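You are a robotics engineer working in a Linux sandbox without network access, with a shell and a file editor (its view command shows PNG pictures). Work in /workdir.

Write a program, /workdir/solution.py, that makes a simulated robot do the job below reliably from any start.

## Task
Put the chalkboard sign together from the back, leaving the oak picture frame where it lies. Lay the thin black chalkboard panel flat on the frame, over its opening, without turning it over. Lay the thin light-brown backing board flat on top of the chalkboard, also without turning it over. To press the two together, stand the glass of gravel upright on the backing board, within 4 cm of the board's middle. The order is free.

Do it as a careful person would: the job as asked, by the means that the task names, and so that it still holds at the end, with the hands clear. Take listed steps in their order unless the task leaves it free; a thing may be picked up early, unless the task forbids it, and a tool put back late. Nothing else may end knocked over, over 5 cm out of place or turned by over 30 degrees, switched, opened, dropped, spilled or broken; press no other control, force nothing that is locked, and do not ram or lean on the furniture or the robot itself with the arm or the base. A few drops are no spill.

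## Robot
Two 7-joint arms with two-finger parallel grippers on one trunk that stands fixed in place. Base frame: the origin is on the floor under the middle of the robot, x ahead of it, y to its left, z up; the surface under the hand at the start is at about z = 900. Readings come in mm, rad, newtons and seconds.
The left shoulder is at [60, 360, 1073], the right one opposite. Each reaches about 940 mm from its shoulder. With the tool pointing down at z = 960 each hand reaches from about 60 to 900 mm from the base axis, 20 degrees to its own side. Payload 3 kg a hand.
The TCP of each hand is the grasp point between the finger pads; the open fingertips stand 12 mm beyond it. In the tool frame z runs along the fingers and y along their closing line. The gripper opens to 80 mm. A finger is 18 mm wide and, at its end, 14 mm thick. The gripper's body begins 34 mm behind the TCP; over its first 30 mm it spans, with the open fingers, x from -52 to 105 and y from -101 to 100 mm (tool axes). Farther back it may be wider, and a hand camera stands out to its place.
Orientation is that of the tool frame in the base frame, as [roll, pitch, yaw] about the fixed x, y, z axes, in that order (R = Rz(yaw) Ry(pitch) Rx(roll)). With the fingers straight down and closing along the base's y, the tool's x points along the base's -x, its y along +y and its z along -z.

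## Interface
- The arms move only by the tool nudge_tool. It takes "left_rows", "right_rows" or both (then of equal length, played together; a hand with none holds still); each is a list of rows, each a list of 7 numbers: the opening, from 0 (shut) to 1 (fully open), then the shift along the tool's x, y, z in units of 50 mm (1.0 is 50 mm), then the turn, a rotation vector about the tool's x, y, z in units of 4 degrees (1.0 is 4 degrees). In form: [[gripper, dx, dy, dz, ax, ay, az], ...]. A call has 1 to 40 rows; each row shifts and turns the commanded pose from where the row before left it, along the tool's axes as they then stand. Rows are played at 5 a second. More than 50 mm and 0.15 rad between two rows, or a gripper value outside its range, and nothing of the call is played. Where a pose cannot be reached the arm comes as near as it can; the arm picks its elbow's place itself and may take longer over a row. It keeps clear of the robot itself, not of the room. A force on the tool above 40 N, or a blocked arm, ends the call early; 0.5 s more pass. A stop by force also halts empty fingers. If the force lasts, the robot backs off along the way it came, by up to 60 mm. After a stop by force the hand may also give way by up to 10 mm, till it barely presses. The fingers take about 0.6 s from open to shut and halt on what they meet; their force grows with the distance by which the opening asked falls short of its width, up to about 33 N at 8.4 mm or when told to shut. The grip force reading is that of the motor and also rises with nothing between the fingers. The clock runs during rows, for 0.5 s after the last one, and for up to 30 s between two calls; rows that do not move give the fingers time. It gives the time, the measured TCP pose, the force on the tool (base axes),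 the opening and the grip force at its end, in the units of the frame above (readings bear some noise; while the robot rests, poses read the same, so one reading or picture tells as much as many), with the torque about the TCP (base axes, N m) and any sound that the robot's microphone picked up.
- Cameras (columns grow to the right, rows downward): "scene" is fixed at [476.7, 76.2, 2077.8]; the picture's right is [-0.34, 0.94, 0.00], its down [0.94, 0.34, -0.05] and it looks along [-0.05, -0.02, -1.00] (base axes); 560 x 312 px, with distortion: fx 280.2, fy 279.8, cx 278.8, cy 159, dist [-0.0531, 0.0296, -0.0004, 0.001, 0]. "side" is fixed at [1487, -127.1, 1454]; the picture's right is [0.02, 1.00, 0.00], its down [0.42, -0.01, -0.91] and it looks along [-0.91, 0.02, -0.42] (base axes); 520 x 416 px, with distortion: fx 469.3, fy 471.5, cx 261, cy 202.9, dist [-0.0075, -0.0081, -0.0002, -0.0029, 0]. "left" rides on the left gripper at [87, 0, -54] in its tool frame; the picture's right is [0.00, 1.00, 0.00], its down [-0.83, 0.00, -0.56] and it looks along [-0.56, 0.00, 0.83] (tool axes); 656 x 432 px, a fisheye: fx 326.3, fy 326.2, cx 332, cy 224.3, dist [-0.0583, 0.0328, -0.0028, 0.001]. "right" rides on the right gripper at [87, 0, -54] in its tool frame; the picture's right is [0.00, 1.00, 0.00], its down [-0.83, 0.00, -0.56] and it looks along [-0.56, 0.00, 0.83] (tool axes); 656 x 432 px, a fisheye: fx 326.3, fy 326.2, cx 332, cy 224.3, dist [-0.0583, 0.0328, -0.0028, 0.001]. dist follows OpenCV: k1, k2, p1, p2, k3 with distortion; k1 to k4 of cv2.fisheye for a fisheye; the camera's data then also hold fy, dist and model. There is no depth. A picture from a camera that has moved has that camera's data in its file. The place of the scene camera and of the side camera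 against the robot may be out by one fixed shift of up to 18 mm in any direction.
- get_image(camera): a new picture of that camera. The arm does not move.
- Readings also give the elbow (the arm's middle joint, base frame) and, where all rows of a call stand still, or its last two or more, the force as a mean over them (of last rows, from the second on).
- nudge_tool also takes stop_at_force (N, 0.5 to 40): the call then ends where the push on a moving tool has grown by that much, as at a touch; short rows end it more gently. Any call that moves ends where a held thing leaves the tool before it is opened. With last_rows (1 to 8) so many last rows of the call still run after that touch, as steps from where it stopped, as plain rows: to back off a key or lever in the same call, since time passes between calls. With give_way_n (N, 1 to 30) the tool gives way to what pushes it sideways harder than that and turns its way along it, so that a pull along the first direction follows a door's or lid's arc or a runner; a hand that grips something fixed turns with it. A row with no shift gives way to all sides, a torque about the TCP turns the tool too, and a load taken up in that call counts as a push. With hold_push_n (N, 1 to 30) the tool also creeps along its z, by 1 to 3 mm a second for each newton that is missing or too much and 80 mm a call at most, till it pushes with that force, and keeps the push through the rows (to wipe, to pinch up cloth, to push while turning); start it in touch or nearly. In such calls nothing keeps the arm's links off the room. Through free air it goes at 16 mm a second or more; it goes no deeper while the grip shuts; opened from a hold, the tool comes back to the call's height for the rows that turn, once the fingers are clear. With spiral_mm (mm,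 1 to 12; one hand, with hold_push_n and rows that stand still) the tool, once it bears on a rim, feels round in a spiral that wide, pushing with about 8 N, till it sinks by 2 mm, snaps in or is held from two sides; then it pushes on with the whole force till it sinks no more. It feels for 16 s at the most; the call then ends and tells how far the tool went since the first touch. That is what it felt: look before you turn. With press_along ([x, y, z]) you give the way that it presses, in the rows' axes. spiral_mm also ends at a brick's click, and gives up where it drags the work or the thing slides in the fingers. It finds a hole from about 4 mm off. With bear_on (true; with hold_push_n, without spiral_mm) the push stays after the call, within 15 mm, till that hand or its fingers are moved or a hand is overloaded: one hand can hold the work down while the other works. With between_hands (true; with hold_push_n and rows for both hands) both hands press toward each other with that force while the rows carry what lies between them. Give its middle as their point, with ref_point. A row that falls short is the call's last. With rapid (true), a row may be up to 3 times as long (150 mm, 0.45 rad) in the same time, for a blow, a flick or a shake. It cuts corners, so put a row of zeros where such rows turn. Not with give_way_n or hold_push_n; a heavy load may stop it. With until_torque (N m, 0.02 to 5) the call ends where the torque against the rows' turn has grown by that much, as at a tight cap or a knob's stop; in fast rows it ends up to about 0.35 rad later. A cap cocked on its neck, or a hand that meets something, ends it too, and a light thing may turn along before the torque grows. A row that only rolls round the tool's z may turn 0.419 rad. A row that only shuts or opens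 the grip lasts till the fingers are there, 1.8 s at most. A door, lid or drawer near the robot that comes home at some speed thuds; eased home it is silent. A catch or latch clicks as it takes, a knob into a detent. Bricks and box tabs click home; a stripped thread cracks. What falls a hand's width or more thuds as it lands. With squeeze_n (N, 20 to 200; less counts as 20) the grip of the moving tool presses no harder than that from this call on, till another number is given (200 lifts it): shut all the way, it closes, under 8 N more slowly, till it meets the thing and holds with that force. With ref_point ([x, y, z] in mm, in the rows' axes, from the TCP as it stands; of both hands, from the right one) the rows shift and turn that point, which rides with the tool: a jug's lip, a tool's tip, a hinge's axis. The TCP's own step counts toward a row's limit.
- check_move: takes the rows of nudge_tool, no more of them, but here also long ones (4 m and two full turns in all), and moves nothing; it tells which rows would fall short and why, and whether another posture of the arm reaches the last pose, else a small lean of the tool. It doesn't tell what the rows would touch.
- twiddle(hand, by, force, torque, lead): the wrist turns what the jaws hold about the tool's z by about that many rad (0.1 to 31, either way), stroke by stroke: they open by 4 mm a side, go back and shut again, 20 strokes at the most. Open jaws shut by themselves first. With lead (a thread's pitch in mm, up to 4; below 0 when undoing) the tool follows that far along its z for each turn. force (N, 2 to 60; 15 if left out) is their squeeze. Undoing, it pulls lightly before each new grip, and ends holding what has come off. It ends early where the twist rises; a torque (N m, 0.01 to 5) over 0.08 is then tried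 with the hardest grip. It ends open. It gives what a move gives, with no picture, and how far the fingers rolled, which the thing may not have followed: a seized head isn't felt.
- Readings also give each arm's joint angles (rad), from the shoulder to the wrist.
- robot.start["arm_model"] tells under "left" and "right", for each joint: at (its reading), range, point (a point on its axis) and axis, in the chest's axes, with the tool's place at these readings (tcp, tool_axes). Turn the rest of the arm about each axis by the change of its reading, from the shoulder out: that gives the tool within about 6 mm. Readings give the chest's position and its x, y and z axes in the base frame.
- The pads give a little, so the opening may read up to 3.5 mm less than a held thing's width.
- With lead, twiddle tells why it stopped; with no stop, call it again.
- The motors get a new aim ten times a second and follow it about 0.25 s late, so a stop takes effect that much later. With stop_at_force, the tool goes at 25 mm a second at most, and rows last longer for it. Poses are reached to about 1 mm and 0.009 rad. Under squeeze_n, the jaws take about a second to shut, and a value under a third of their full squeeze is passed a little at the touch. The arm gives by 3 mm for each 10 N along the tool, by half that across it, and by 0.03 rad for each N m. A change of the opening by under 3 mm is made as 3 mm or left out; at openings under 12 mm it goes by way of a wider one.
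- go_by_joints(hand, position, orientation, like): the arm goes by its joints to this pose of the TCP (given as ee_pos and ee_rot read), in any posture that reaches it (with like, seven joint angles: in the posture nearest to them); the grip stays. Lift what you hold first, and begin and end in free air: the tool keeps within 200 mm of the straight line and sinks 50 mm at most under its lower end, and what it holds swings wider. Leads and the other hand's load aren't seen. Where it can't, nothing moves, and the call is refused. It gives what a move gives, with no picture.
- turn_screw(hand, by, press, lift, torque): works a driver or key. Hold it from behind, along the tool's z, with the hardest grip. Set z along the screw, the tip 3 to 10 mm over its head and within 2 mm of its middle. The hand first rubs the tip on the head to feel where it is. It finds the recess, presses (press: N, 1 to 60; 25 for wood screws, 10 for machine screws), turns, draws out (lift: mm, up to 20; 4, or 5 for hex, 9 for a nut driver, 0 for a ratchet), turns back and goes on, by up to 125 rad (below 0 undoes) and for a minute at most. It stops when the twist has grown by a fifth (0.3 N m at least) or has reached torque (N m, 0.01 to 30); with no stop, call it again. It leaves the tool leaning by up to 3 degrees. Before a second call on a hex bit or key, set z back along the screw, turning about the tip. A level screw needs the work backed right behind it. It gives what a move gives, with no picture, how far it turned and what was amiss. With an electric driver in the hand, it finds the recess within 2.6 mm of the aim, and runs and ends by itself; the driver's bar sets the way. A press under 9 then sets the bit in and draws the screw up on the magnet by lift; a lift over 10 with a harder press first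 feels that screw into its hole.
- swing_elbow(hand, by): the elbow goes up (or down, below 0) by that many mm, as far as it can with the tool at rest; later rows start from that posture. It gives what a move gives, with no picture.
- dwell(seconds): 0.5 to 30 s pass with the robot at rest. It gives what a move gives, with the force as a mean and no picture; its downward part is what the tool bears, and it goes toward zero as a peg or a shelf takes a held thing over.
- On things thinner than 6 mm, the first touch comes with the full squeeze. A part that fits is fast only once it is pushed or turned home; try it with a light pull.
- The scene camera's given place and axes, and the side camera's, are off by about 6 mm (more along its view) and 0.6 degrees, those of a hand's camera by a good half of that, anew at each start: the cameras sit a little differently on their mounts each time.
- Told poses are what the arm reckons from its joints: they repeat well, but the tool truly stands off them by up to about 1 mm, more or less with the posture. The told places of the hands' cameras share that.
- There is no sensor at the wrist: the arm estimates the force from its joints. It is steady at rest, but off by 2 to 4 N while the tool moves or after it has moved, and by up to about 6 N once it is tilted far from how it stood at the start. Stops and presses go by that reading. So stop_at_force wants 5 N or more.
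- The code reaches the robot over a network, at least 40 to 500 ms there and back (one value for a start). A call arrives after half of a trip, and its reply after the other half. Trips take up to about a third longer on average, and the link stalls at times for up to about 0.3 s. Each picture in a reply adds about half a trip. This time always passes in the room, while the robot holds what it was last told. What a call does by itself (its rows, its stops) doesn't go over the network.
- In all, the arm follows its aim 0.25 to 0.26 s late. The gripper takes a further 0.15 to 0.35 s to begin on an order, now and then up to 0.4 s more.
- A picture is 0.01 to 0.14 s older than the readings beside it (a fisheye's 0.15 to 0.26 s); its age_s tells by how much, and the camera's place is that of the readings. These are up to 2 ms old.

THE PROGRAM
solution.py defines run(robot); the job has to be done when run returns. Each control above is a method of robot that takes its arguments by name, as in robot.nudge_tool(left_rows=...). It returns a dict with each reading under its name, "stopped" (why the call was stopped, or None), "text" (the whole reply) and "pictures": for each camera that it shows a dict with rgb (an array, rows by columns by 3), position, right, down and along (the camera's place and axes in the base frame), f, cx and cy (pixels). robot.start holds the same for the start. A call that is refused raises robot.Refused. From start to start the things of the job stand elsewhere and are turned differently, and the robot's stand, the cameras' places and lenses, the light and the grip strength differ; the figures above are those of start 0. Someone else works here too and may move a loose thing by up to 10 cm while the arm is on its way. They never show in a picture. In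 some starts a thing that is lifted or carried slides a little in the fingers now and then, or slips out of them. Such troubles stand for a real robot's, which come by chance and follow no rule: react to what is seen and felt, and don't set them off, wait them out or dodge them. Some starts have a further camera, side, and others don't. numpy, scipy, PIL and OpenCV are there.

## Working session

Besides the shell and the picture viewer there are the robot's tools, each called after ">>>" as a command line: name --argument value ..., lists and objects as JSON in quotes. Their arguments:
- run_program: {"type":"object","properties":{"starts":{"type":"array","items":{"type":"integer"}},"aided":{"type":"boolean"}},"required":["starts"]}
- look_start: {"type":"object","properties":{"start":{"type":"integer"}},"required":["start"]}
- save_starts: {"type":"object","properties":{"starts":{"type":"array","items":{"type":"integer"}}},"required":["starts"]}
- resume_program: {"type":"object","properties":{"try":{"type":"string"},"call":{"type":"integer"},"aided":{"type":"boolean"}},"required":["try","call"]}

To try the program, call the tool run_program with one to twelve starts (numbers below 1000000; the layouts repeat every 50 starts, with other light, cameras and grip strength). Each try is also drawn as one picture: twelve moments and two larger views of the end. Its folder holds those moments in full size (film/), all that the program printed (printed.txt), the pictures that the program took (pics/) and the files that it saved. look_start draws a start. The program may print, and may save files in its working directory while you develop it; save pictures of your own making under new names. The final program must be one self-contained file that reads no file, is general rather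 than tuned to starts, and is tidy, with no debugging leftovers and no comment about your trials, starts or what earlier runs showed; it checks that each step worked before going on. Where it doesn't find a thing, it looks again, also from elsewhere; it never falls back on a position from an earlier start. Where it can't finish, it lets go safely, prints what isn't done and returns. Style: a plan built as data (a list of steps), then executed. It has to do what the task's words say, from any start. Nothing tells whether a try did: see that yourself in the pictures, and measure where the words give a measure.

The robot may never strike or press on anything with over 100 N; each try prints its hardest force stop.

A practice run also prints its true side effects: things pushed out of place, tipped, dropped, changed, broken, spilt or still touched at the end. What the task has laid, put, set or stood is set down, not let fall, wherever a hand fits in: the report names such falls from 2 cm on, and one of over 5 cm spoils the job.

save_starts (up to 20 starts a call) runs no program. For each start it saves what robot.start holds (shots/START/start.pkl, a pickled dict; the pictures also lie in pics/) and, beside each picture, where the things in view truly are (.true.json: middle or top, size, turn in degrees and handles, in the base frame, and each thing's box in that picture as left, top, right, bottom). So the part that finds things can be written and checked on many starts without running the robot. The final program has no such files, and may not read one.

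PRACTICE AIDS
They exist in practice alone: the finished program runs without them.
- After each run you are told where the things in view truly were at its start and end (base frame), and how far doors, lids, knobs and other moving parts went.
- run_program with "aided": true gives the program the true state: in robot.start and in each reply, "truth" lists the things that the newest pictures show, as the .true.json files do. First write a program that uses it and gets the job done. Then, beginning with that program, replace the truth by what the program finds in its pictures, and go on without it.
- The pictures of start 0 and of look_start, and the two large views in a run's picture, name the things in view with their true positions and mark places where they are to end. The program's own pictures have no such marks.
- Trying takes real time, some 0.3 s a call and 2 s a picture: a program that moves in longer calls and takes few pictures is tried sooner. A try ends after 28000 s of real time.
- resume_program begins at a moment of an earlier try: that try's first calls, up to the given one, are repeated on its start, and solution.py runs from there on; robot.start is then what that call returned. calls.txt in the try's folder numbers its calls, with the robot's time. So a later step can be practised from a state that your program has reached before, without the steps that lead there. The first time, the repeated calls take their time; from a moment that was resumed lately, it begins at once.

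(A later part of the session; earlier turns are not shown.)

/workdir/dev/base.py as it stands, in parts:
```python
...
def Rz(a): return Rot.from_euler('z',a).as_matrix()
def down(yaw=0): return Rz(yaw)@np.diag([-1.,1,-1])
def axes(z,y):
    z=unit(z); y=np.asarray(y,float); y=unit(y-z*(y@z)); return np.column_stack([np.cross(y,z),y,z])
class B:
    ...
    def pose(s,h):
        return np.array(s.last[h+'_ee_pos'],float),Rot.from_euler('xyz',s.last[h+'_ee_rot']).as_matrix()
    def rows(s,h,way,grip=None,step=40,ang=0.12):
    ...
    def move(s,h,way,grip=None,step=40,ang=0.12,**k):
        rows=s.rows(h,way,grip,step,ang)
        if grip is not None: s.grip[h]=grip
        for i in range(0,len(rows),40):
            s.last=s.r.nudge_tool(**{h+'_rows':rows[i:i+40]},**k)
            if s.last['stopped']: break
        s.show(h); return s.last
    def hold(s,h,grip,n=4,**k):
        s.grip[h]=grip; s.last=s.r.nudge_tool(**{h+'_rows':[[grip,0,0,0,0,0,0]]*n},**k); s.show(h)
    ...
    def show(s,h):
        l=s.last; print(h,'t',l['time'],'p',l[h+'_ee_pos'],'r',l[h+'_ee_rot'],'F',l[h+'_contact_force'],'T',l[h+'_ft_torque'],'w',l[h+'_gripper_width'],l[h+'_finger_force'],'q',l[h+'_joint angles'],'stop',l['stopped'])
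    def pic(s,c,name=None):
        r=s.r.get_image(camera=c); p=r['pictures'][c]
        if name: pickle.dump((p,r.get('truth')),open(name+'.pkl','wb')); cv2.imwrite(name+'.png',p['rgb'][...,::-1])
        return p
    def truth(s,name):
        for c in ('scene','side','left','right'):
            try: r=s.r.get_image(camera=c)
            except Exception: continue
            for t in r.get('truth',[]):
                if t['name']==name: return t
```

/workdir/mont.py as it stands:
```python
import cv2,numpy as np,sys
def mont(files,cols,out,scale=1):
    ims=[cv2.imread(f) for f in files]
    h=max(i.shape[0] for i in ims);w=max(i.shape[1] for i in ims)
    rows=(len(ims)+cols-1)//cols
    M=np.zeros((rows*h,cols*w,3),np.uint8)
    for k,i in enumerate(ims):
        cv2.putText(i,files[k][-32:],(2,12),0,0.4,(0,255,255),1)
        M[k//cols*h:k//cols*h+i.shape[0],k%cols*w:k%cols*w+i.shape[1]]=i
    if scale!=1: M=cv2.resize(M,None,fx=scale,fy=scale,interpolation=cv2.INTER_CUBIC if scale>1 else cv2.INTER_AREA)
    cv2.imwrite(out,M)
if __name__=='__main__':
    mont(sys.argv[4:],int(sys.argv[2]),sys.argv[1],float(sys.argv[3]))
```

View /workdir/v/a.png

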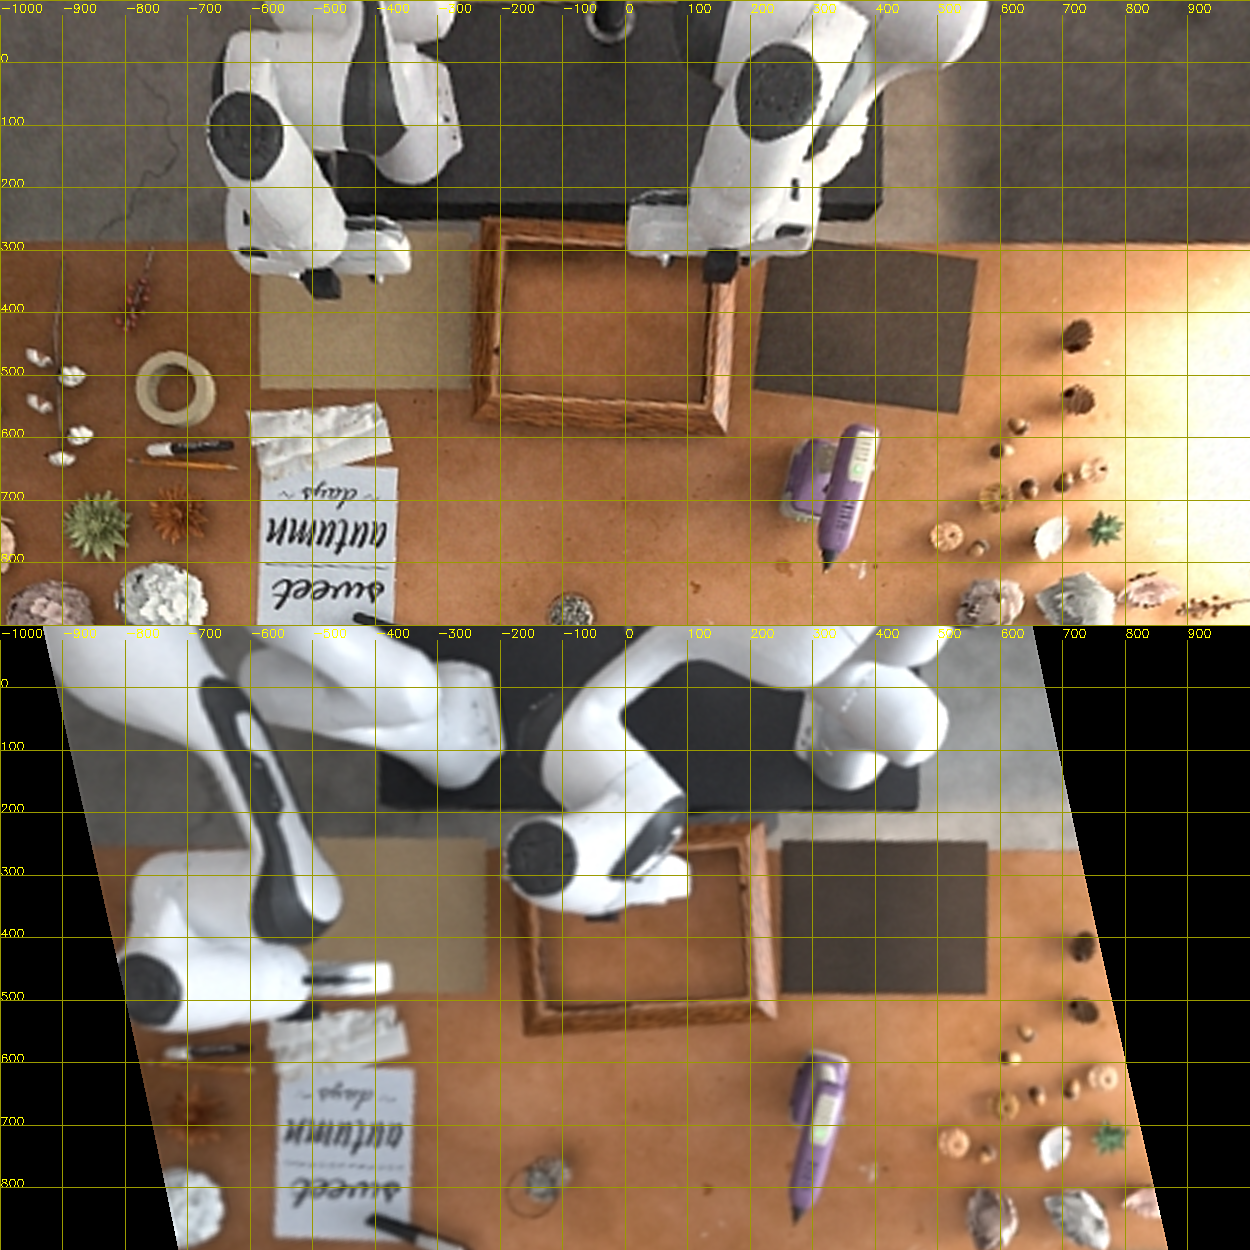

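```bash
cd /workdir; cat > dev/e2.py <<'E'
def Ry(a): return Rot.from_euler('y',a).as_matrix()
def run(robot):
    b=B(robot); h='left'
    def T(): 
        t=b.truth('chalkboard panel'); print('TRUTH',t['centre'],t['yaw'],t['tilt'])
    R=Ry(np.radians(25))@down()
    b.move(h,[([480,400,1200],down()),([370,410,1000],R),([370,410,935],R)],grip=1)
    b.move(h,[([370,410,900],R)],step=4,stop_at_force=5)
    p,_=b.pose(h)
    b.move(h,[(p+[0,0,-2],R)])
    p,_=b.pose(h); p[2]-=2
    way=[(p+np.array([-55,30,0])*k/6,Rz(np.radians(25)*k/6)@R) for k in range(1,7)]
    print(robot.check_move(left_rows=b.rows(h,way,step=8,ang=0.04))['text'])
    b.move(h,way,step=8,ang=0.04)
    p,R1=b.pose(h)
    b.move(h,[(p+[0,0,30],R1),(p+[60,0,200],R1)]); T()
    b.pic('left','a')
    b.move(h,[(p+[0,0,20],R1)])
    b.move(h,[(p+[0,0,-15],R1)],step=4,stop_at_force=5)
    p,_=b.pose(h); p[2]-=3
    b.move(h,[(p,R1)])
    b.move(h,[(p,Rz(np.radians(-20))@R1)],ang=0.04)
    p,R1=b.pose(h)
    b.move(h,[(p+[0,0,30],R1),(p+[60,0,200],R1)]); T()
E
cat dev/base.py dev/e2.py > solution.py
```

```text
(no output)
```

>>> run_program --starts '[4]' --aided true

```text
start 4: the program ran to its end; ended at 22 s after 14 calls; force stops 0; side effects: none; picture: runs/004_start4/film.png
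truly, at the start (base frame, mm): chalkboard panel middle [370.0, 410.0, 901.0], turned 0.0 degrees; oak picture frame middle [410.0, 2.0, 921.0], turned 0.0 degrees; backing board middle [370.0, -400.0, 901.0], turned -180.0 degrees; glass of gravel middle [721.0, 81.0, 950.0], turned 149.0 degrees; glue gun trigger middle [671.0, 298.0, 1038.0], slid to -0.0 (shut 0.0, open 14.0); cordless glue gun middle [693.0, 293.0, 1025.0], turned -14.0 degrees; glue gun switch middle [654.0, 329.0, 1088.0], slid to 11.0 (shut 0.0, open 11.0); cotton rag middle [567.0, -472.0, 907.0], its own corners [[523.0, -385.0, 907.0], [532.0, -588.0, 909.0], [644.0, -560.0, 901.0], [593.0, -358.0, 901.0]], 44% lying open; battery pack middle [646.0, 304.0, 923.0], turned -14.0 degrees; lettering sheet middle [755.0, -462.0, 900.0], its own corners [[619.0, -349.0, 900.0], [612.0, -565.0, 900.0], [891.0, -574.0, 900.0], [898.0, -359.0, 900.0]], 100% lying open; staple gun lever middle [882.0, -346.0, 911.0], turned to -0.0 degrees (shut 0.0, open 25.0); chalk marker middle [589.0, -670.0, 908.0], turned 2.0 degrees; masking tape middle [500.0, -695.0, 912.0], turned -70.0 degrees; pencil middle [615.0, -685.0, 904.0], turned 86.0 degrees; silk dahlia middle [694.0, -690.0, 921.0], turned -70.0 degrees; marker cap middle [593.0, -723.0, 909.0], turned 2.0 degrees
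truly, at the end (base frame, mm): chalkboard panel middle [326.0, 436.0, 901.0], turned 12.0 degrees; oak picture frame middle [410.0, 2.0, 921.0], turned 0.0 degrees; backing board middle [370.0, -400.0, 901.0], turned -180.0 degrees; glass of gravel middle [721.0, 81.0, 950.0], turned 149.0 degrees; cotton rag middle [567.0, -472.0, 907.0], its own corners [[523.0, -385.0, 907.0], [532.0, -588.0, 909.0], [644.0, -560.0, 901.0], [593.0, -358.0, 901.0]], 44% lying open; glue gun switch middle [654.0, 329.0, 1088.0], slid to 11.0 (shut 0.0, open 11.0); cordless glue gun middle [693.0, 293.0, 1025.0], turned -14.0 degrees; lettering sheet middle [755.0, -462.0, 900.0], its own corners [[619.0, -349.0, 900.0], [612.0, -565.0, 900.0], [891.0, -574.0, 900.0], [898.0, -359.0, 900.0]], 100% lying open; glue gun trigger middle [671.0, 298.0, 1038.0], slid to -0.0 (shut 0.0, open 14.0); acorn middle [554.0, 637.0, 911.0], turned -31.0 degrees; acorn middle [595.0, 612.0, 911.0], turned -171.0 degrees; pine cone middle [415.0, 724.0, 920.0], turned 18.0 degrees; battery pack middle [646.0, 304.0, 923.0], turned -14.0 degrees; pine cone middle [518.0, 726.0, 920.0], turned -82.0 degrees; small foam pumpkin middle [670.0, 600.0, 922.0], turned -60.0 degrees; staple gun lever middle [882.0, -346.0, 911.0], turned to -0.0 degrees (shut 0.0, open 25.0)
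truly, parts that move: glue gun trigger slides from 0 (shut) to 14 (open) mm: -0 at the start, -0 to -0 on the way, -0 at the end; glue gun switch slides from 0 (shut) to 11 (open) mm: 11 at the start, 11 to 11 on the way, 11 at the end; staple gun lever turns from 0 (shut) to 25 (open) degrees: -0 at the start, -0 to -0 on the way, -0 at the end
left t 4.0 p [369.7, 409.8, 934.6] r [-3.14, -0.438, 3.14] F [-0.9, -0.8, 1.3] T [-0.06, -0.15, 0.02] w 80.1 0.0 q [0.079, -0.229, -0.213, 2.663, -0.106, 1.14, -0.052] stop None
left t 6.0 p [370.6, 409.8, 917.3] r [-3.142, -0.435, 3.14] F [-0.5, -0.2, 1.0] T [-0.07, -0.06, 0.03] w 80.1 0.0 q [0.079, -0.187, -0.215, 2.677, -0.103, 1.082, -0.056] stop stopped in row 6 (left hand): the force on the tool changed by as much as was asked; the commanded pose now lies on the row's line, as far along as the tool got
left t 6.8 p [370.6, 409.8, 917.2] r [-3.142, -0.435, 3.14] F [-2.6, -0.2, 7.0] T [-0.05, -0.06, 0.0] w 80.1 0.2 q [0.079, -0.187, -0.215, 2.677, -0.103, 1.08, -0.056] stop None
every row is in reach
left t 10.1 p [318.1, 438.8, 917.0] r [-3.141, -0.429, -2.707] F [5.8, -2.6, 10.2] T [0.15, -0.01, -0.13] w 79.8 0.0 q [-0.052, -0.335, -0.29, 2.817, -0.045, 1.073, 0.157] stop None
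left t 11.9 p [377.0, 440.3, 1112.1] r [3.141, -0.434, -2.704] F [-0.2, -1.4, -1.0] T [0.12, -0.11, -0.21] w 80.1 0.1 q [-0.035, -0.438, -0.222, 2.36, 0.0, 1.635, 0.222] stop None
TRUTH [325.0, 436.0, 901.0] 12.0 0
left t 14.2 p [317.9, 438.3, 937.5] r [-3.141, -0.438, -2.703] F [-0.7, 0.0, 0.5] T [0.02, -0.18, -0.14] w 80.1 0.0 q [-0.075, -0.384, -0.264, 2.796, -0.042, 1.152, 0.166] stop None
left t 16.3 p [317.8, 438.5, 917.3] r [3.138, -0.429, -2.702] F [-1.2, 0.2, 1.7] T [-0.03, -0.28, 0.02] w 80.1 0.1 q [-0.073, -0.333, -0.267, 2.819, -0.04, 1.073, 0.159] stop stopped in row 7 (left hand): the force on the tool changed by as much as was asked; the commanded pose now lies on the row's line, as far along as the tool got
left t 17.1 p [317.9, 438.5, 917.0] r [-3.14, -0.424, -2.711] F [-3.4, -1.3, 10.3] T [0.2, -0.23, 0.09] w 80.1 0.0 q [-0.072, -0.337, -0.269, 2.822, -0.04, 1.068, 0.15] stop None
left t 19.6 p [319.4, 438.8, 917.0] r [-3.14, -0.428, -3.044] F [-2.2, -0.6, 18.8] T [0.11, -0.12, 0.24] w 80.1 0.0 q [-0.03, -0.326, -0.243, 2.813, -0.155, 1.077, -0.042] stop None
left t 21.5 p [378.5, 438.6, 1110.6] r [-3.135, -0.429, -3.056] F [-0.7, 0.7, 0.0] T [-0.11, -0.24, 0.05] w 80.1 0.0 q [-0.007, -0.431, -0.18, 2.358, -0.096, 1.641, -0.052] stop None
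TRUTH [326.0, 436.0, 901.0] 12.0 0
```

```bash
cd /workdir; cat > dev/study1.py <<'E'
import sys;sys.path.insert(0,'dev')
from base import *; from kin import *
s=pickle.load(open('shots/0/start.pkl','rb'))
arms={h:Arm(s,h) for h in('left','right')}
rng=np.random.default_rng(0)
def side(h,psi,pitch):
    sg=1 if h=='left' else -1
    psi,pitch=np.radians([psi,pitch])
    z=[np.cos(psi)*np.cos(pitch),-sg*np.sin(psi)*np.cos(pitch),-np.sin(pitch)]
    return axes(z,[0,0,-sg])
def sols(h,p,R):
    a=arms[h]; q=rng.uniform(a.lim[:,0],a.lim[:,1],(300,7))
    q,ok=a.ik(np.array(p,float),R,q,80); q=q[ok]
    if not len(q): print('  none'); return
    _,_,P,A=a.fk(q); m=np.minimum(q-a.lim[:,0],a.lim[:,1]-q).min(1); d=np.linalg.norm(P[:,4]-P[:,1],axis=1)
    keep=[]
    for i in np.argsort(-m):
        if P[i,3,2]>1050 and all(np.abs(q[i]-q[j]).max()>0.7 for j in keep): keep.append(i)
    for i in keep[:6]: print('  ',q[i],'m %.2f d %.0f'%(m[i],d[i]),'elbow',P[i,3].round(),'wrist',P[i,4].round())
if __name__=='__main__':
  for name,p,R in [('pick',[215,590,901],side('left',68,0)),('pick far',[365,590,901],side('left',68,0)),('place',[345,183,1010],side('left',90,14)),('rel',[345,190,996],side('left',90,30)),('rel s0',[390,190,996],side('left',90,30)),('near',[259,75,996],side('left',0,30)),('near',[259,-60,996],side('left',0,30))]:
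    print(name); sols('left',p,R)
E
python3 dev/study1.py
```

```text
pick
   [-0.33  0.92 -1.05  2.25  0.8   2.33 -1.9 ] m 0.78 d 454 elbow [ 298.  518. 1231.] wrist [164. 793. 984.]
   [-1.08  0.48 -0.33  2.33  0.62  1.95 -1.49] m 0.71 d 434 elbow [ 139.  563. 1316.] wrist [131. 779. 989.]
   [-1.93  0.51  0.48  2.36  0.45  1.76 -1.23] m 0.68 d 423 elbow [  20.  577. 1313.] wrist [110. 771. 984.]
   [ 0.71 -0.76 -2.21  2.39  0.24  1.64 -0.95] m 0.65 d 416 elbow [ -90.  575. 1267.] wrist [ 90. 763. 972.]
   [ 2.44 -0.6   2.44  2.3   0.7   2.07 -1.64] m 0.42 d 440 elbow [ 203.  549. 1298.] wrist [143. 784. 989.]
   [ 0.26 -1.52 -1.95  2.38 -0.27  1.65 -0.3 ] m 0.21 d 417 elbow [-227.  516. 1058.] wrist [ 60. 750. 927.]
pick far
   [-0.32  0.76 -0.82  2.15  1.12  2.22 -1.48] m 0.88 d 481 elbow [ 286.  498. 1263.] wrist [280. 779. 989.]
   [-1.01  0.53 -0.11  2.2   0.91  1.88 -1.28] m 0.84 d 469 elbow [ 176.  560. 1304.] wrist [264. 773. 985.]
   [-1.71  0.62  0.59  2.24  0.7   1.63 -1.08] m 0.80 d 458 elbow [  72.  604. 1289.] wrist [249. 767. 979.]
   [ 1.01 -0.91 -2.15  2.27  0.42  1.43 -0.83] m 0.71 d 448 elbow [ -29.  632. 1230.] wrist [232. 760. 966.]
   [ 0.08  1.47 -1.34  2.09  1.41  2.88 -1.75] m 0.24 d 499 elbow [ 381.  416. 1087.] wrist [302. 788. 988.]
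   [ 2.52 -0.6   2.64  2.18  1.01  2.03 -1.38] m 0.22 d 475 elbow [ 230.  532. 1292.] wrist [272. 776. 987.]
place
   [-0.82 -0.6   0.79  2.95  1.56  1.78 -0.97] m 0.09 d 243 elbow [  15.  226. 1367.] wrist [ 295.  366. 1131.]
   [ 2.33  0.59 -2.37  2.95  1.56  1.77 -0.97] m 0.09 d 243 elbow [  15.  228. 1368.] wrist [ 295.  366. 1131.]
   [-0.05 -0.43  0.02  2.95  1.41  1.4  -0.94] m 0.08 d 240 elbow [   4.  355. 1395.] wrist [ 293.  367. 1129.]
   [-2.72  0.48  2.69  2.96  1.31  1.2  -0.91] m 0.08 d 237 elbow [   2.  426. 1388.] wrist [ 291.  367. 1127.]
   [ 0.76 -0.61 -0.79  2.98  1.2   1.   -0.85] m 0.06 d 233 elbow [   3.  494. 1365.] wrist [ 287.  368. 1124.]
   [-1.3  -1.27  1.26  2.98  1.95  2.49 -0.84] m 0.06 d 232 elbow [  58.   56. 1192.] wrist [ 287.  368. 1124.]
rel
   [ 2.25  0.89 -2.21  2.94  1.56  1.79 -0.84] m 0.09 d 243 elbow [ -24.  151. 1310.] wrist [ 287.  336. 1156.]
   [-0.9  -0.9   0.93  2.94  1.57  1.8  -0.84] m 0.09 d 243 elbow [ -24.  149. 1308.] wrist [ 287.  336. 1156.]
   [-0.17 -0.56  0.26  2.96  1.34  1.26 -0.79] m 0.08 d 238 elbow [ -36.  321. 1383.] wrist [ 283.  338. 1154.]
   [-1.27 -1.6   1.24  2.98  1.97  2.52 -0.7 ] m 0.06 d 232 elbow [  39.   35. 1091.] wrist [ 278.  341. 1149.]
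   [ 1.88  1.6  -1.91  2.98  1.97  2.52 -0.7 ] m 0.06 d 232 elbow [  39.   35. 1091.] wrist [ 278.  341. 1149.]
   [-2.71  0.58  2.81  2.98  1.16  0.96 -0.7 ] m 0.05 d 231 elbow [ -27.  429. 1380.] wrist [ 278.  341. 1148.]
rel s0
   [ 2.13  0.73 -2.12  2.81  1.55  1.71 -0.87] m 0.23 d 287 elbow [  25.  170. 1336.] wrist [ 333.  336. 1158.]
   [-1.02 -0.74  1.03  2.81  1.55  1.71 -0.87] m 0.23 d 287 elbow [  25.  168. 1335.] wrist [ 333.  336. 1158.]
   [-0.3  -0.4   0.37  2.82  1.35  1.26 -0.82] m 0.22 d 284 elbow [  19.  316. 1394.] wrist [ 330.  337. 1155.]
   [ 1.77  1.49 -1.87  2.84  1.95  2.45 -0.75] m 0.20 d 278 elbow [  76.   38. 1123.] wrist [ 325.  339. 1151.]
   [ 0.5  -0.41 -0.41  2.84  1.18  0.98 -0.74] m 0.20 d 277 elbow [  25.  417. 1393.] wrist [ 325.  340. 1151.]
   [-1.38 -1.51  1.28  2.84  1.97  2.47 -0.74] m 0.20 d 277 elbow [  77.   37. 1116.] wrist [ 325.  340. 1151.]
near
   [-0.94  0.76  2.33  2.95 -1.58  1.56 -2.36] m 0.09 d 242 elbow [ 212.  467. 1341.] wrist [ 111.  137. 1153.]
   [ 2.25 -0.8  -0.86  2.95 -1.6   1.61 -2.36] m 0.09 d 242 elbow [ 228.  467. 1332.] wrist [ 111.  137. 1153.]
   [ 1.4  -0.53 -0.05  2.96 -1.37  1.07 -2.4 ] m 0.08 d 239 elbow [  49.  448. 1387.] wrist [ 110.  140. 1151.]
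   [-0.17 -0.86  1.67  2.55  2.74 -0.5   0.35] m 0.08 d 368 elbow [-169.  238. 1272.] wrist [  65.   -8. 1074.]
   [ 2.68 -1.51 -1.23  2.98 -2.    2.35 -2.51] m 0.05 d 230 elbow [ 375.  431. 1121.] wrist [ 106.  146. 1144.]
   [-0.17 -1.18  1.44  2.54 -2.81 -0.49 -0.49] m 0.05 d 370 elbow [-209.  230. 1205.] wrist [ 101.   -2. 1136.]
near
   [-0.25  0.58  1.78  2.53 -1.6   1.6  -2.32] m 0.50 d 373 elbow [ 234.  321. 1346.] wrist [ 112.   -0. 1155.]
   [ 2.34 -0.15 -0.89  2.54 -1.38  1.2  -2.34] m 0.50 d 371 elbow [ 104.  313. 1393.] wrist [ 111.    1. 1154.]
   [ 1.53 -0.1  -0.1   2.54 -1.32  1.1  -2.36] m 0.49 d 370 elbow [  70.  309. 1395.] wrist [ 111.    3. 1153.]
   [ 0.71 -0.13  0.7   2.55 -1.26  1.02 -2.39] m 0.49 d 368 elbow [  42.  305. 1394.] wrist [ 110.    4. 1152.]
   [ 0.   -0.61  1.37  2.61 -0.82  0.61 -2.64] m 0.43 d 351 elbow [-107.  279. 1342.] wrist [ 101.   17. 1136.]
   [-0.08  1.32  1.76  2.57 -2.02  2.26 -2.45] m 0.41 d 363 elbow [ 368.  302. 1166.] wrist [ 108.    8. 1148.]
```

```bash
cd /workdir; cat >> dev/base.py <<'E'
def Ry(a): return Rot.from_euler('y',a).as_matrix()
def side(h,psi,pitch):
    sg=1 if h=='left' else -1
    psi,pitch=np.radians([psi,pitch])
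    z=[np.cos(psi)*np.cos(pitch),-sg*np.sin(psi)*np.cos(pitch),-np.sin(pitch)]
    return axes(z,[0,0,-sg])
E
cat > dev/e3.py <<'E'
def run(robot):
    b=B(robot); h='left'; xe=260
    def T(): 
        t=b.truth('chalkboard panel'); print('TRUTH',t['centre'],t['yaw'],t['tilt'],t['foot_top_z']); return np.array(t['centre']),np.radians(t['yaw'])
    R=Ry(np.radians(25))@down()
    b.move(h,[([480,400,1200],down()),([380,410,1000],R),([380,410,935],R)],grip=1)
    b.move(h,[([380,410,900],R)],step=4,stop_at_force=5)
    p,_=b.pose(h); p[2]-=3
    b.move(h,[(p,R),(p+[-50,25,0],Rz(0.4)@R)],step=8,ang=0.04)
    p,R1=b.pose(h)
    b.move(h,[(p+[0,0,30],R1),(p+[60,0,200],R1)]); c,a=T()
    # corner grip
    g=c+Rz(a)@[-124.5+14,167-10,2]; Rg=side(h,55,0); z=Rg[:,2]
    b.move(h,[([350,600,1100],side(h,70,45)),(g-50*z+[0,0,130],Rg),(g-50*z,Rg)],grip=0.5)
    b.pic('left','pre')
    b.move(h,[(g,Rg)],step=10)
    b.hold(h,0); T(); b.pic('left','held')
    c2=np.array([xe+38,445,901]); a2=np.radians(32)
    g2=c2+Rz(a2)@[-124.5+14,167-10,2]; R2=Rz(a2-a)@Rg
    b.move(h,[(g2,R2)],step=10,ang=0.04); T()
    b.hold(h,0.4); c,a=T()
    g3=c+Rz(a)@[0,167-10,2]; R3=side(h,90-np.degrees(a),0)
    b.move(h,[(g2-45*R2[:,2],R2),(g3-45*R3[:,2],R3),(g3,R3)],step=20)
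    b.hold(h,0); T()
    b.move(h,[(g3+[0,0,30],R3)],step=10); T(); b.last=robot.dwell(seconds=3); b.show(h); T()
    b.move(h,[(g3+[0,0,130],R3)],step=20); T()
    b.move(h,[([330,400,1035],side(h,80,0)),([410,159,1035],side(h,90,0))],step=25,ang=0.06); T()
    b.pic('side','side'); b.pic('right','right')
E
cat dev/base.py dev/e3.py > solution.py
```

```text
(no output)
```

>>> run_program --starts '[4]' --aided true

```text
start 4: the program ran to its end; ended at 44 s after 28 calls; force stops 0; side effects: chalkboard is still touched; picture: runs/005_start4/film.png
truly, at the start (base frame, mm): chalkboard panel middle [370.0, 410.0, 901.0], turned 0.0 degrees; oak picture frame middle [410.0, 2.0, 921.0], turned 0.0 degrees; backing board middle [370.0, -400.0, 901.0], turned -180.0 degrees; glass of gravel middle [721.0, 81.0, 950.0], turned 149.0 degrees; glue gun trigger middle [671.0, 298.0, 1038.0], slid to -0.0 (shut 0.0, open 14.0); cordless glue gun middle [693.0, 293.0, 1025.0], turned -14.0 degrees; glue gun switch middle [654.0, 329.0, 1088.0], slid to 11.0 (shut 0.0, open 11.0); cotton rag middle [567.0, -472.0, 907.0], its own corners [[523.0, -385.0, 907.0], [532.0, -588.0, 909.0], [644.0, -560.0, 901.0], [593.0, -358.0, 901.0]], 44% lying open; battery pack middle [646.0, 304.0, 923.0], turned -14.0 degrees; lettering sheet middle [755.0, -462.0, 900.0], its own corners [[619.0, -349.0, 900.0], [612.0, -565.0, 900.0], [891.0, -574.0, 900.0], [898.0, -359.0, 900.0]], 100% lying open; staple gun lever middle [882.0, -346.0, 911.0], turned to -0.0 degrees (shut 0.0, open 25.0); chalk marker middle [589.0, -670.0, 908.0], turned 2.0 degrees; masking tape middle [500.0, -695.0, 912.0], turned -70.0 degrees; pencil middle [615.0, -685.0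, 904.0], turned 86.0 degrees; silk dahlia middle [694.0, -690.0, 921.0], turned -70.0 degrees; marker cap middle [593.0, -723.0, 909.0], turned 2.0 degrees
truly, at the end (base frame, mm): chalkboard panel middle [411.0, 2.0, 1034.0], turned 0.0 degrees; oak picture frame middle [410.0, 2.0, 921.0], turned 0.0 degrees; backing board middle [370.0, -400.0, 901.0], turned -180.0 degrees; glass of gravel middle [721.0, 81.0, 950.0], turned 149.0 degrees; cotton rag middle [567.0, -472.0, 907.0], its own corners [[523.0, -385.0, 907.0], [532.0, -588.0, 909.0], [644.0, -560.0, 901.0], [593.0, -358.0, 901.0]], 44% lying open; cordless glue gun middle [693.0, 293.0, 1025.0], turned -14.0 degrees; glue gun trigger middle [671.0, 298.0, 1038.0], slid to -0.0 (shut 0.0, open 14.0); battery pack middle [646.0, 304.0, 923.0], turned -14.0 degrees; glue gun switch middle [654.0, 329.0, 1088.0], slid to 11.0 (shut 0.0, open 11.0); lettering sheet middle [755.0, -462.0, 900.0], its own corners [[619.0, -349.0, 900.0], [612.0, -565.0, 900.0], [891.0, -574.0, 900.0], [898.0, -359.0, 900.0]], 100% lying open; staple gun lever middle [882.0, -346.0, 911.0], turned to -0.0 degrees (shut 0.0, open 25.0); chalk marker middle [589.0, -670.0, 908.0], turned 2.0 degrees; masking tape middle [500.0, -695.0, 912.0], turned -70.0 degrees; pencil middle [615.0, -685.0, 904.0], turned 86.0 degrees; silk dahlia middle [694.0, -690.0, 921.0], turned -70.0 degrees; marker cap middle [593.0, -723.0, 909.0], turned 2.0 degrees
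truly, parts that move: glue gun trigger slides from 0 (shut) to 14 (open) mm: -0 at the start, -0 to -0 on the way, -0 at the end; glue gun switch slides from 0 (shut) to 11 (open) mm: 11 at the start, 11 to 11 on the way, 11 at the end; staple gun lever turns from 0 (shut) to 25 (open) degrees: -0 at the start, -0 to -0 on the way, -0 at the end
4] w 80.1 0.0 q [-0.014, -0.393, -0.218, 2.316, 0.003, 1.639, 0.208] stop None
TRUTH [335.0, 493.0, 901.0] 9.0 0 [900.0, 902.0]
left t 15.5 p [173.8, 671.3, 901.1] r [-1.562, -0.002, -2.532] F [-2.7, 0.5, 0.8] T [0.27, -0.11, 0.29] w 39.9 0.1 q [0.583, -0.864, -2.231, 2.215, 0.26, 1.682, -0.873] stop None
left t 17.4 p [200.6, 631.5, 903.2] r [-1.577, 0.004, -2.533] F [-1.9, 1.3, 0.4] T [0.15, -0.09, -0.08] w 39.9 0.0 q [0.56, -0.798, -2.185, 2.365, 0.302, 1.578, -0.911] stop None
left t 19.3 p [200.5, 631.6, 903.1] r [-1.576, 0.002, -2.531] F [-1.9, 1.1, 0.3] T [0.1, -0.09, -0.06] w 2.4 28.0 q [0.562, -0.798, -2.185, 2.365, 0.302, 1.58, -0.909] stop None
TRUTH [335.0, 493.0, 902.0] 9.0 0 [900.0, 904.0]
left t 23.2 p [122.0, 519.7, 903.0] r [-1.572, 0.002, -2.131] F [-1.3, 2.6, -0.3] T [0.28, 0.05, 0.0] w 2.4 28.2 q [0.038, -0.45, -2.175, 2.801, 0.37, 1.499, -1.206] stop None
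TRUTH [300.0, 444.0, 902.0] 32.0 0 [900.0, 904.0]
left t 25.4 p [121.9, 519.7, 902.9] r [-1.572, 0.002, -2.131] F [-2.1, 1.9, 0.1] T [0.24, -0.05, 0.06] w 32.4 0.1 q [0.052, -0.442, -2.183, 2.8, 0.375, 1.503, -1.213] stop None
TRUTH [300.0, 444.0, 901.0] 32.0 0 [900.0, 902.0]
left t 28.9 p [216.7, 577.7, 903.0] r [-1.571, -0.002, -2.583] F [-3.2, 0.2, 1.1] T [0.25, -0.08, 0.32] w 32.4 0.0 q [0.527, -0.763, -2.133, 2.513, 0.297, 1.508, -0.932] stop None
left t 30.5 p [216.7, 577.8, 902.8] r [-1.572, -0.002, -2.581] F [-3.1, 0.4, 1.1] T [0.32, -0.05, 0.31] w 2.4 28.0 q [0.525, -0.761, -2.133, 2.515, 0.297, 1.506, -0.932] stop None
TRUTH [300.0, 444.0, 902.0] 32.0 0 [900.0, 904.0]
left t 32.2 p [217.1, 576.6, 933.4] r [-1.578, -0.002, -2.583] F [-2.0, -0.5, -1.8] T [0.3, 0.02, 0.2] w 2.4 28.0 q [0.454, -0.675, -2.035, 2.543, 0.358, 1.562, -0.93] stop None
TRUTH [300.0, 443.0, 931.0] 32.0 1 [928.0, 935.0]
left t 36.1 p [217.0, 576.7, 933.0] r [-1.569, 0.005, -2.581] F [-2.1, -0.3, -2.1] T [0.27, -0.05, 0.12] w 2.4 27.9 q [0.456, -0.686, -2.042, 2.539, 0.356, 1.564, -0.934] stop None
TRUTH [300.0, 443.0, 932.0] 32.0 0 [929.0, 935.0]
left t 38.2 p [216.5, 577.5, 1033.1] r [-1.569, -0.002, -2.59] F [-2.3, -0.1, -2.7] T [0.28, -0.04, 0.27] w 2.4 27.9 q [0.099, -0.471, -1.623, 2.557, 0.538, 1.798, -0.885] stop None
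TRUTH [299.0, 443.0, 1033.0] 32.0 0 [1030.0, 1035.0]
left t 43.1 p [410.7, 159.4, 1035.0] r [-1.569, 0.002, -3.138] F [-2.3, 0.2, -1.2] T [0.41, -0.16, 0.2] w 2.4 28.4 q [0.885, -0.225, -0.897, 2.745, 1.485, 1.421, -1.028] stop None
TRUTH [411.0, 2.0, 1034.0] 0.0 0 [1032.0, 1036.0]
```

```bash
cd /workdir; head -8 runs/005_start4/printed.txt | cut -c1-200; cat runs/005_start4/calls.txt | cut -c1-150 | tail -50; cd runs/005_start4; python3 ../../mont.py ../../v/a.png 2 1 pre.png held.png side.png right.png
```

```text
left t 4.0 p [379.7, 409.6, 934.8] r [-3.14, -0.438, 3.141] F [-0.9, -0.8, 1.5] T [-0.06, -0.16, 0.03] w 80.1 0.0 q [0.082, -0.199, -0.211, 2.632, -0.099, 1.143, -0.056] stop None
left t 5.9 p [380.5, 409.8, 917.3] r [-3.142, -0.436, 3.14] F [-0.2, -0.4, 0.9] T [-0.03, -0.02, 0.05] w 80.1 0.0 q [0.082, -0.157, -0.213, 2.646, -0.096, 1.086, -0.059] stop stopped in row 6 (left ha
left t 8.8 p [332.5, 433.8, 917.2] r [3.141, -0.429, -2.738] F [3.6, -2.0, 8.6] T [-0.1, -0.18, 0.05] w 80.1 0.0 q [-0.026, -0.291, -0.279, 2.78, -0.03, 1.072, 0.147] stop None
left t 10.8 p [391.9, 435.0, 1113.8] r [3.14, -0.437, -2.737] F [-0.8, 0.2, -0.4] T [-0.02, -0.19, -0.04] w 80.1 0.0 q [-0.014, -0.393, -0.218, 2.316, 0.003, 1.639, 0.208] stop None
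TRUTH [335.0, 493.0, 901.0] 9.0 0 [900.0, 902.0]
left t 15.5 p [173.8, 671.3, 901.1] r [-1.562, -0.002, -2.532] F [-2.7, 0.5, 0.8] T [0.27, -0.11, 0.29] w 39.9 0.1 q [0.583, -0.864, -2.231, 2.215, 0.26, 1.682, -0.873] stop None
left t 17.4 p [200.6, 631.5, 903.2] r [-1.577, 0.004, -2.533] F [-1.9, 1.3, 0.4] T [0.15, -0.09, -0.08] w 39.9 0.0 q [0.56, -0.798, -2.185, 2.365, 0.302, 1.578, -0.911] stop None
left t 19.3 p [200.5, 631.6, 903.1] r [-1.576, 0.002, -2.531] F [-1.9, 1.1, 0.3] T [0.1, -0.09, -0.06] w 2.4 28.0 q [0.562, -0.798, -2.185, 2.365, 0.302, 1.58, -0.909] stop None
1 4.0 s nudge_tool
2 5.9 s nudge_tool
3 8.8 s nudge_tool
4 10.8 s nudge_tool
5 11.0 s get_image
6 15.5 s nudge_tool
7 15.7 s get_image
8 17.4 s nudge_tool
9 19.3 s nudge_tool
10 19.5 s get_image
11 19.7 s get_image
12 23.2 s nudge_tool
13 23.4 s get_image
14 25.4 s nudge_tool
15 25.5 s get_image
16 28.9 s nudge_tool
17 30.5 s nudge_tool
18 30.7 s get_image
19 32.2 s nudge_tool
20 32.4 s get_image
21 36.1 s dwell
22 36.2 s get_image
23 38.2 s nudge_tool
24 38.4 s get_image
25 43.1 s nudge_tool
26 43.3 s get_image
27 43.5 s get_image
28 43.8 s get_image
```

View /workdir/runs/005_start4/film.png

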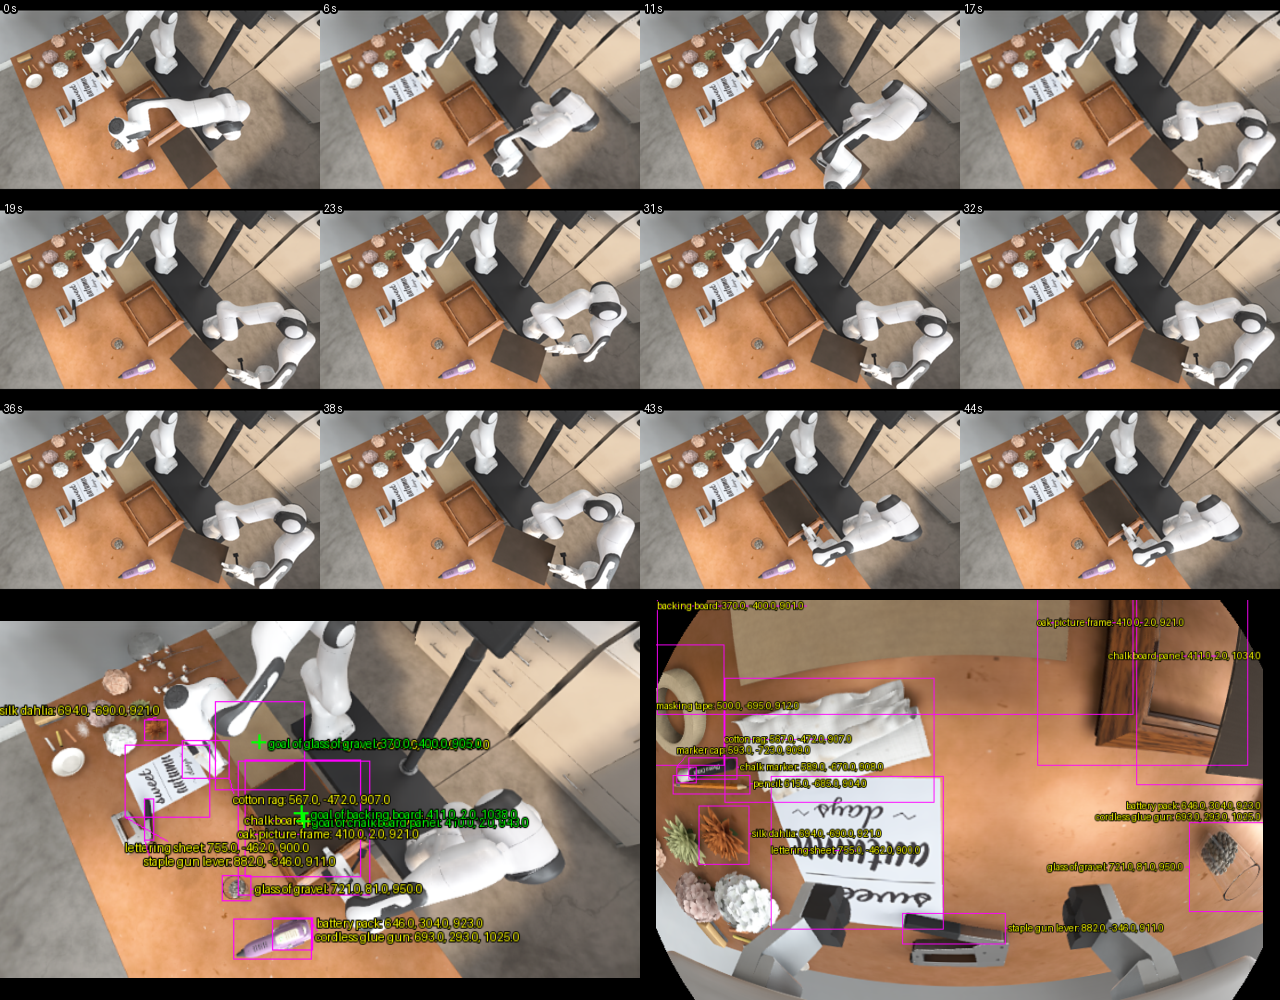

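View /workdir/v/a.png

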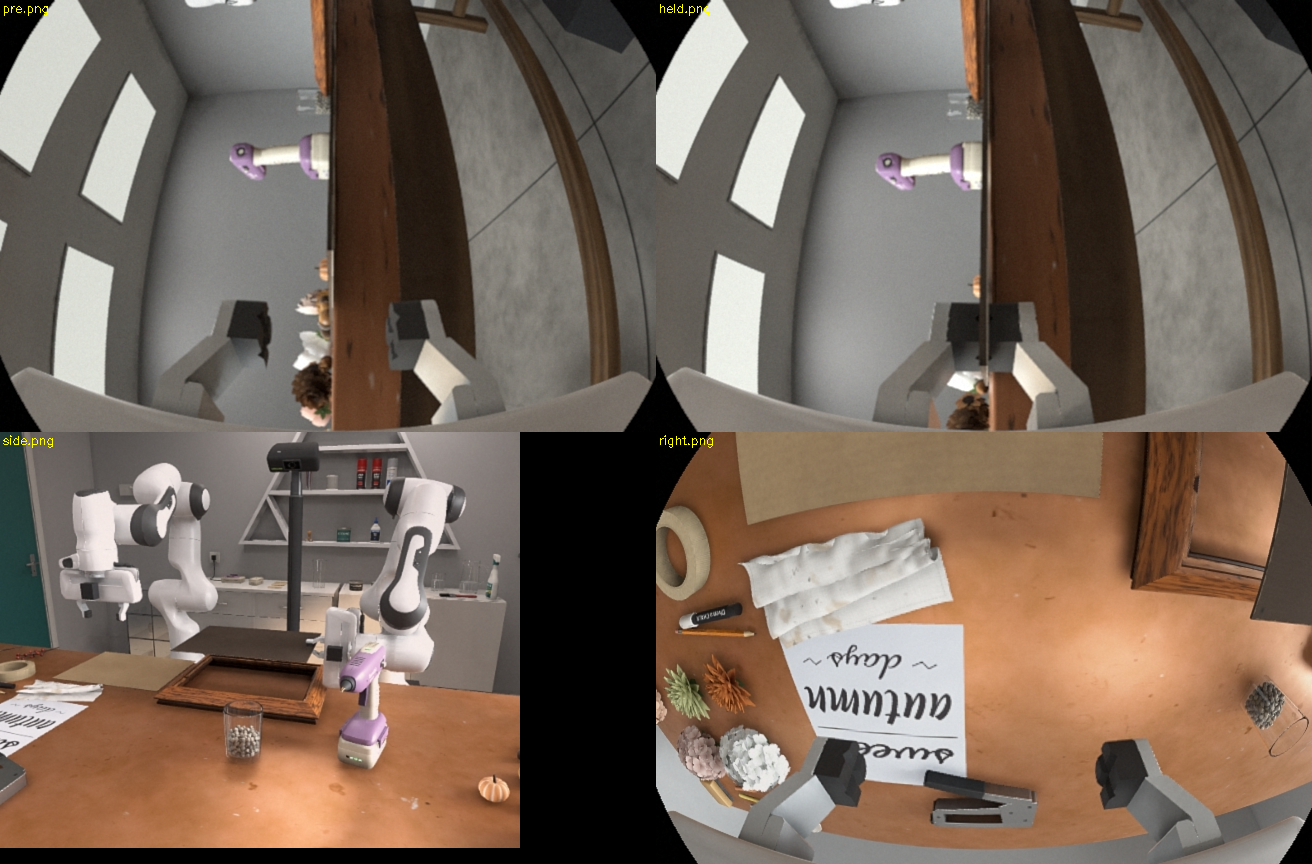

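```bash
cd /workdir; cat > dev/e4.py <<'E'
def run(robot):
    b=B(robot); h='left'; b.grip[h]=0
    def T(): 
        t=b.truth('chalkboard panel'); print('TRUTH',t['centre'],t['yaw'],t['tilt'],t['foot_top_z']); return np.array(t['centre']),np.radians(t['yaw'])
    c=np.array([410,2,0.]); u=np.array([0,-1.,0]); Z=np.array([0,0,1.]); L=334
    far=c+u*(L/2)+Z*937.5
    th=np.radians(15); R=side(h,90,15); p=far-(L-10)*R[:,2]
    b.move(h,[(p+[0,0,20],R)],step=15,ang=0.04); T()
    b.move(h,[(p,R)],step=5); T(); b.pic('side','s1')
    b.last=robot.nudge_tool(left_rows=[[g,0,0,0,0,0,0] for g in (.15,.3,.45,.6,.75,.9,1,1,1)]); b.grip[h]=1; b.show(h); T(); b.pic('side','s2'); b.pic('left','l2')
    def tool(tip,pitch):
        R=side(h,90,pitch); dn=R[:,1]*np.sign(-R[2,1]); return tip-40*dn-12*R[:,2],R
    def rest(height,inside,pitch):
        e=far-u*np.sqrt(L*L-height**2)+Z*(height-1)
        return tool(e+inside*side(h,90,pitch)[:,2],pitch)
    b.move(h,[rest(40,16,30)],step=5,ang=0.04); T()
    b.move(h,[rest(27,10,48)],step=5,ang=0.04); T(); b.pic('side','s3'); b.pic('left','l3')
    b.move(h,[tool(c-u*(L/2)+Z*953.5,48)],step=3); T()
    b.move(h,[tool(c-u*(L/2+6)+Z*950,48)],step=3); T()
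    b.move(h,[tool(c-u*(L/2+20)+Z*955,48)],step=3); T()
    b.move(h,[([480,0,1200],down())]); T(); b.pic('left','l4')
E
cat dev/base.py dev/e4.py > solution.py
```

```text
(no output)
```

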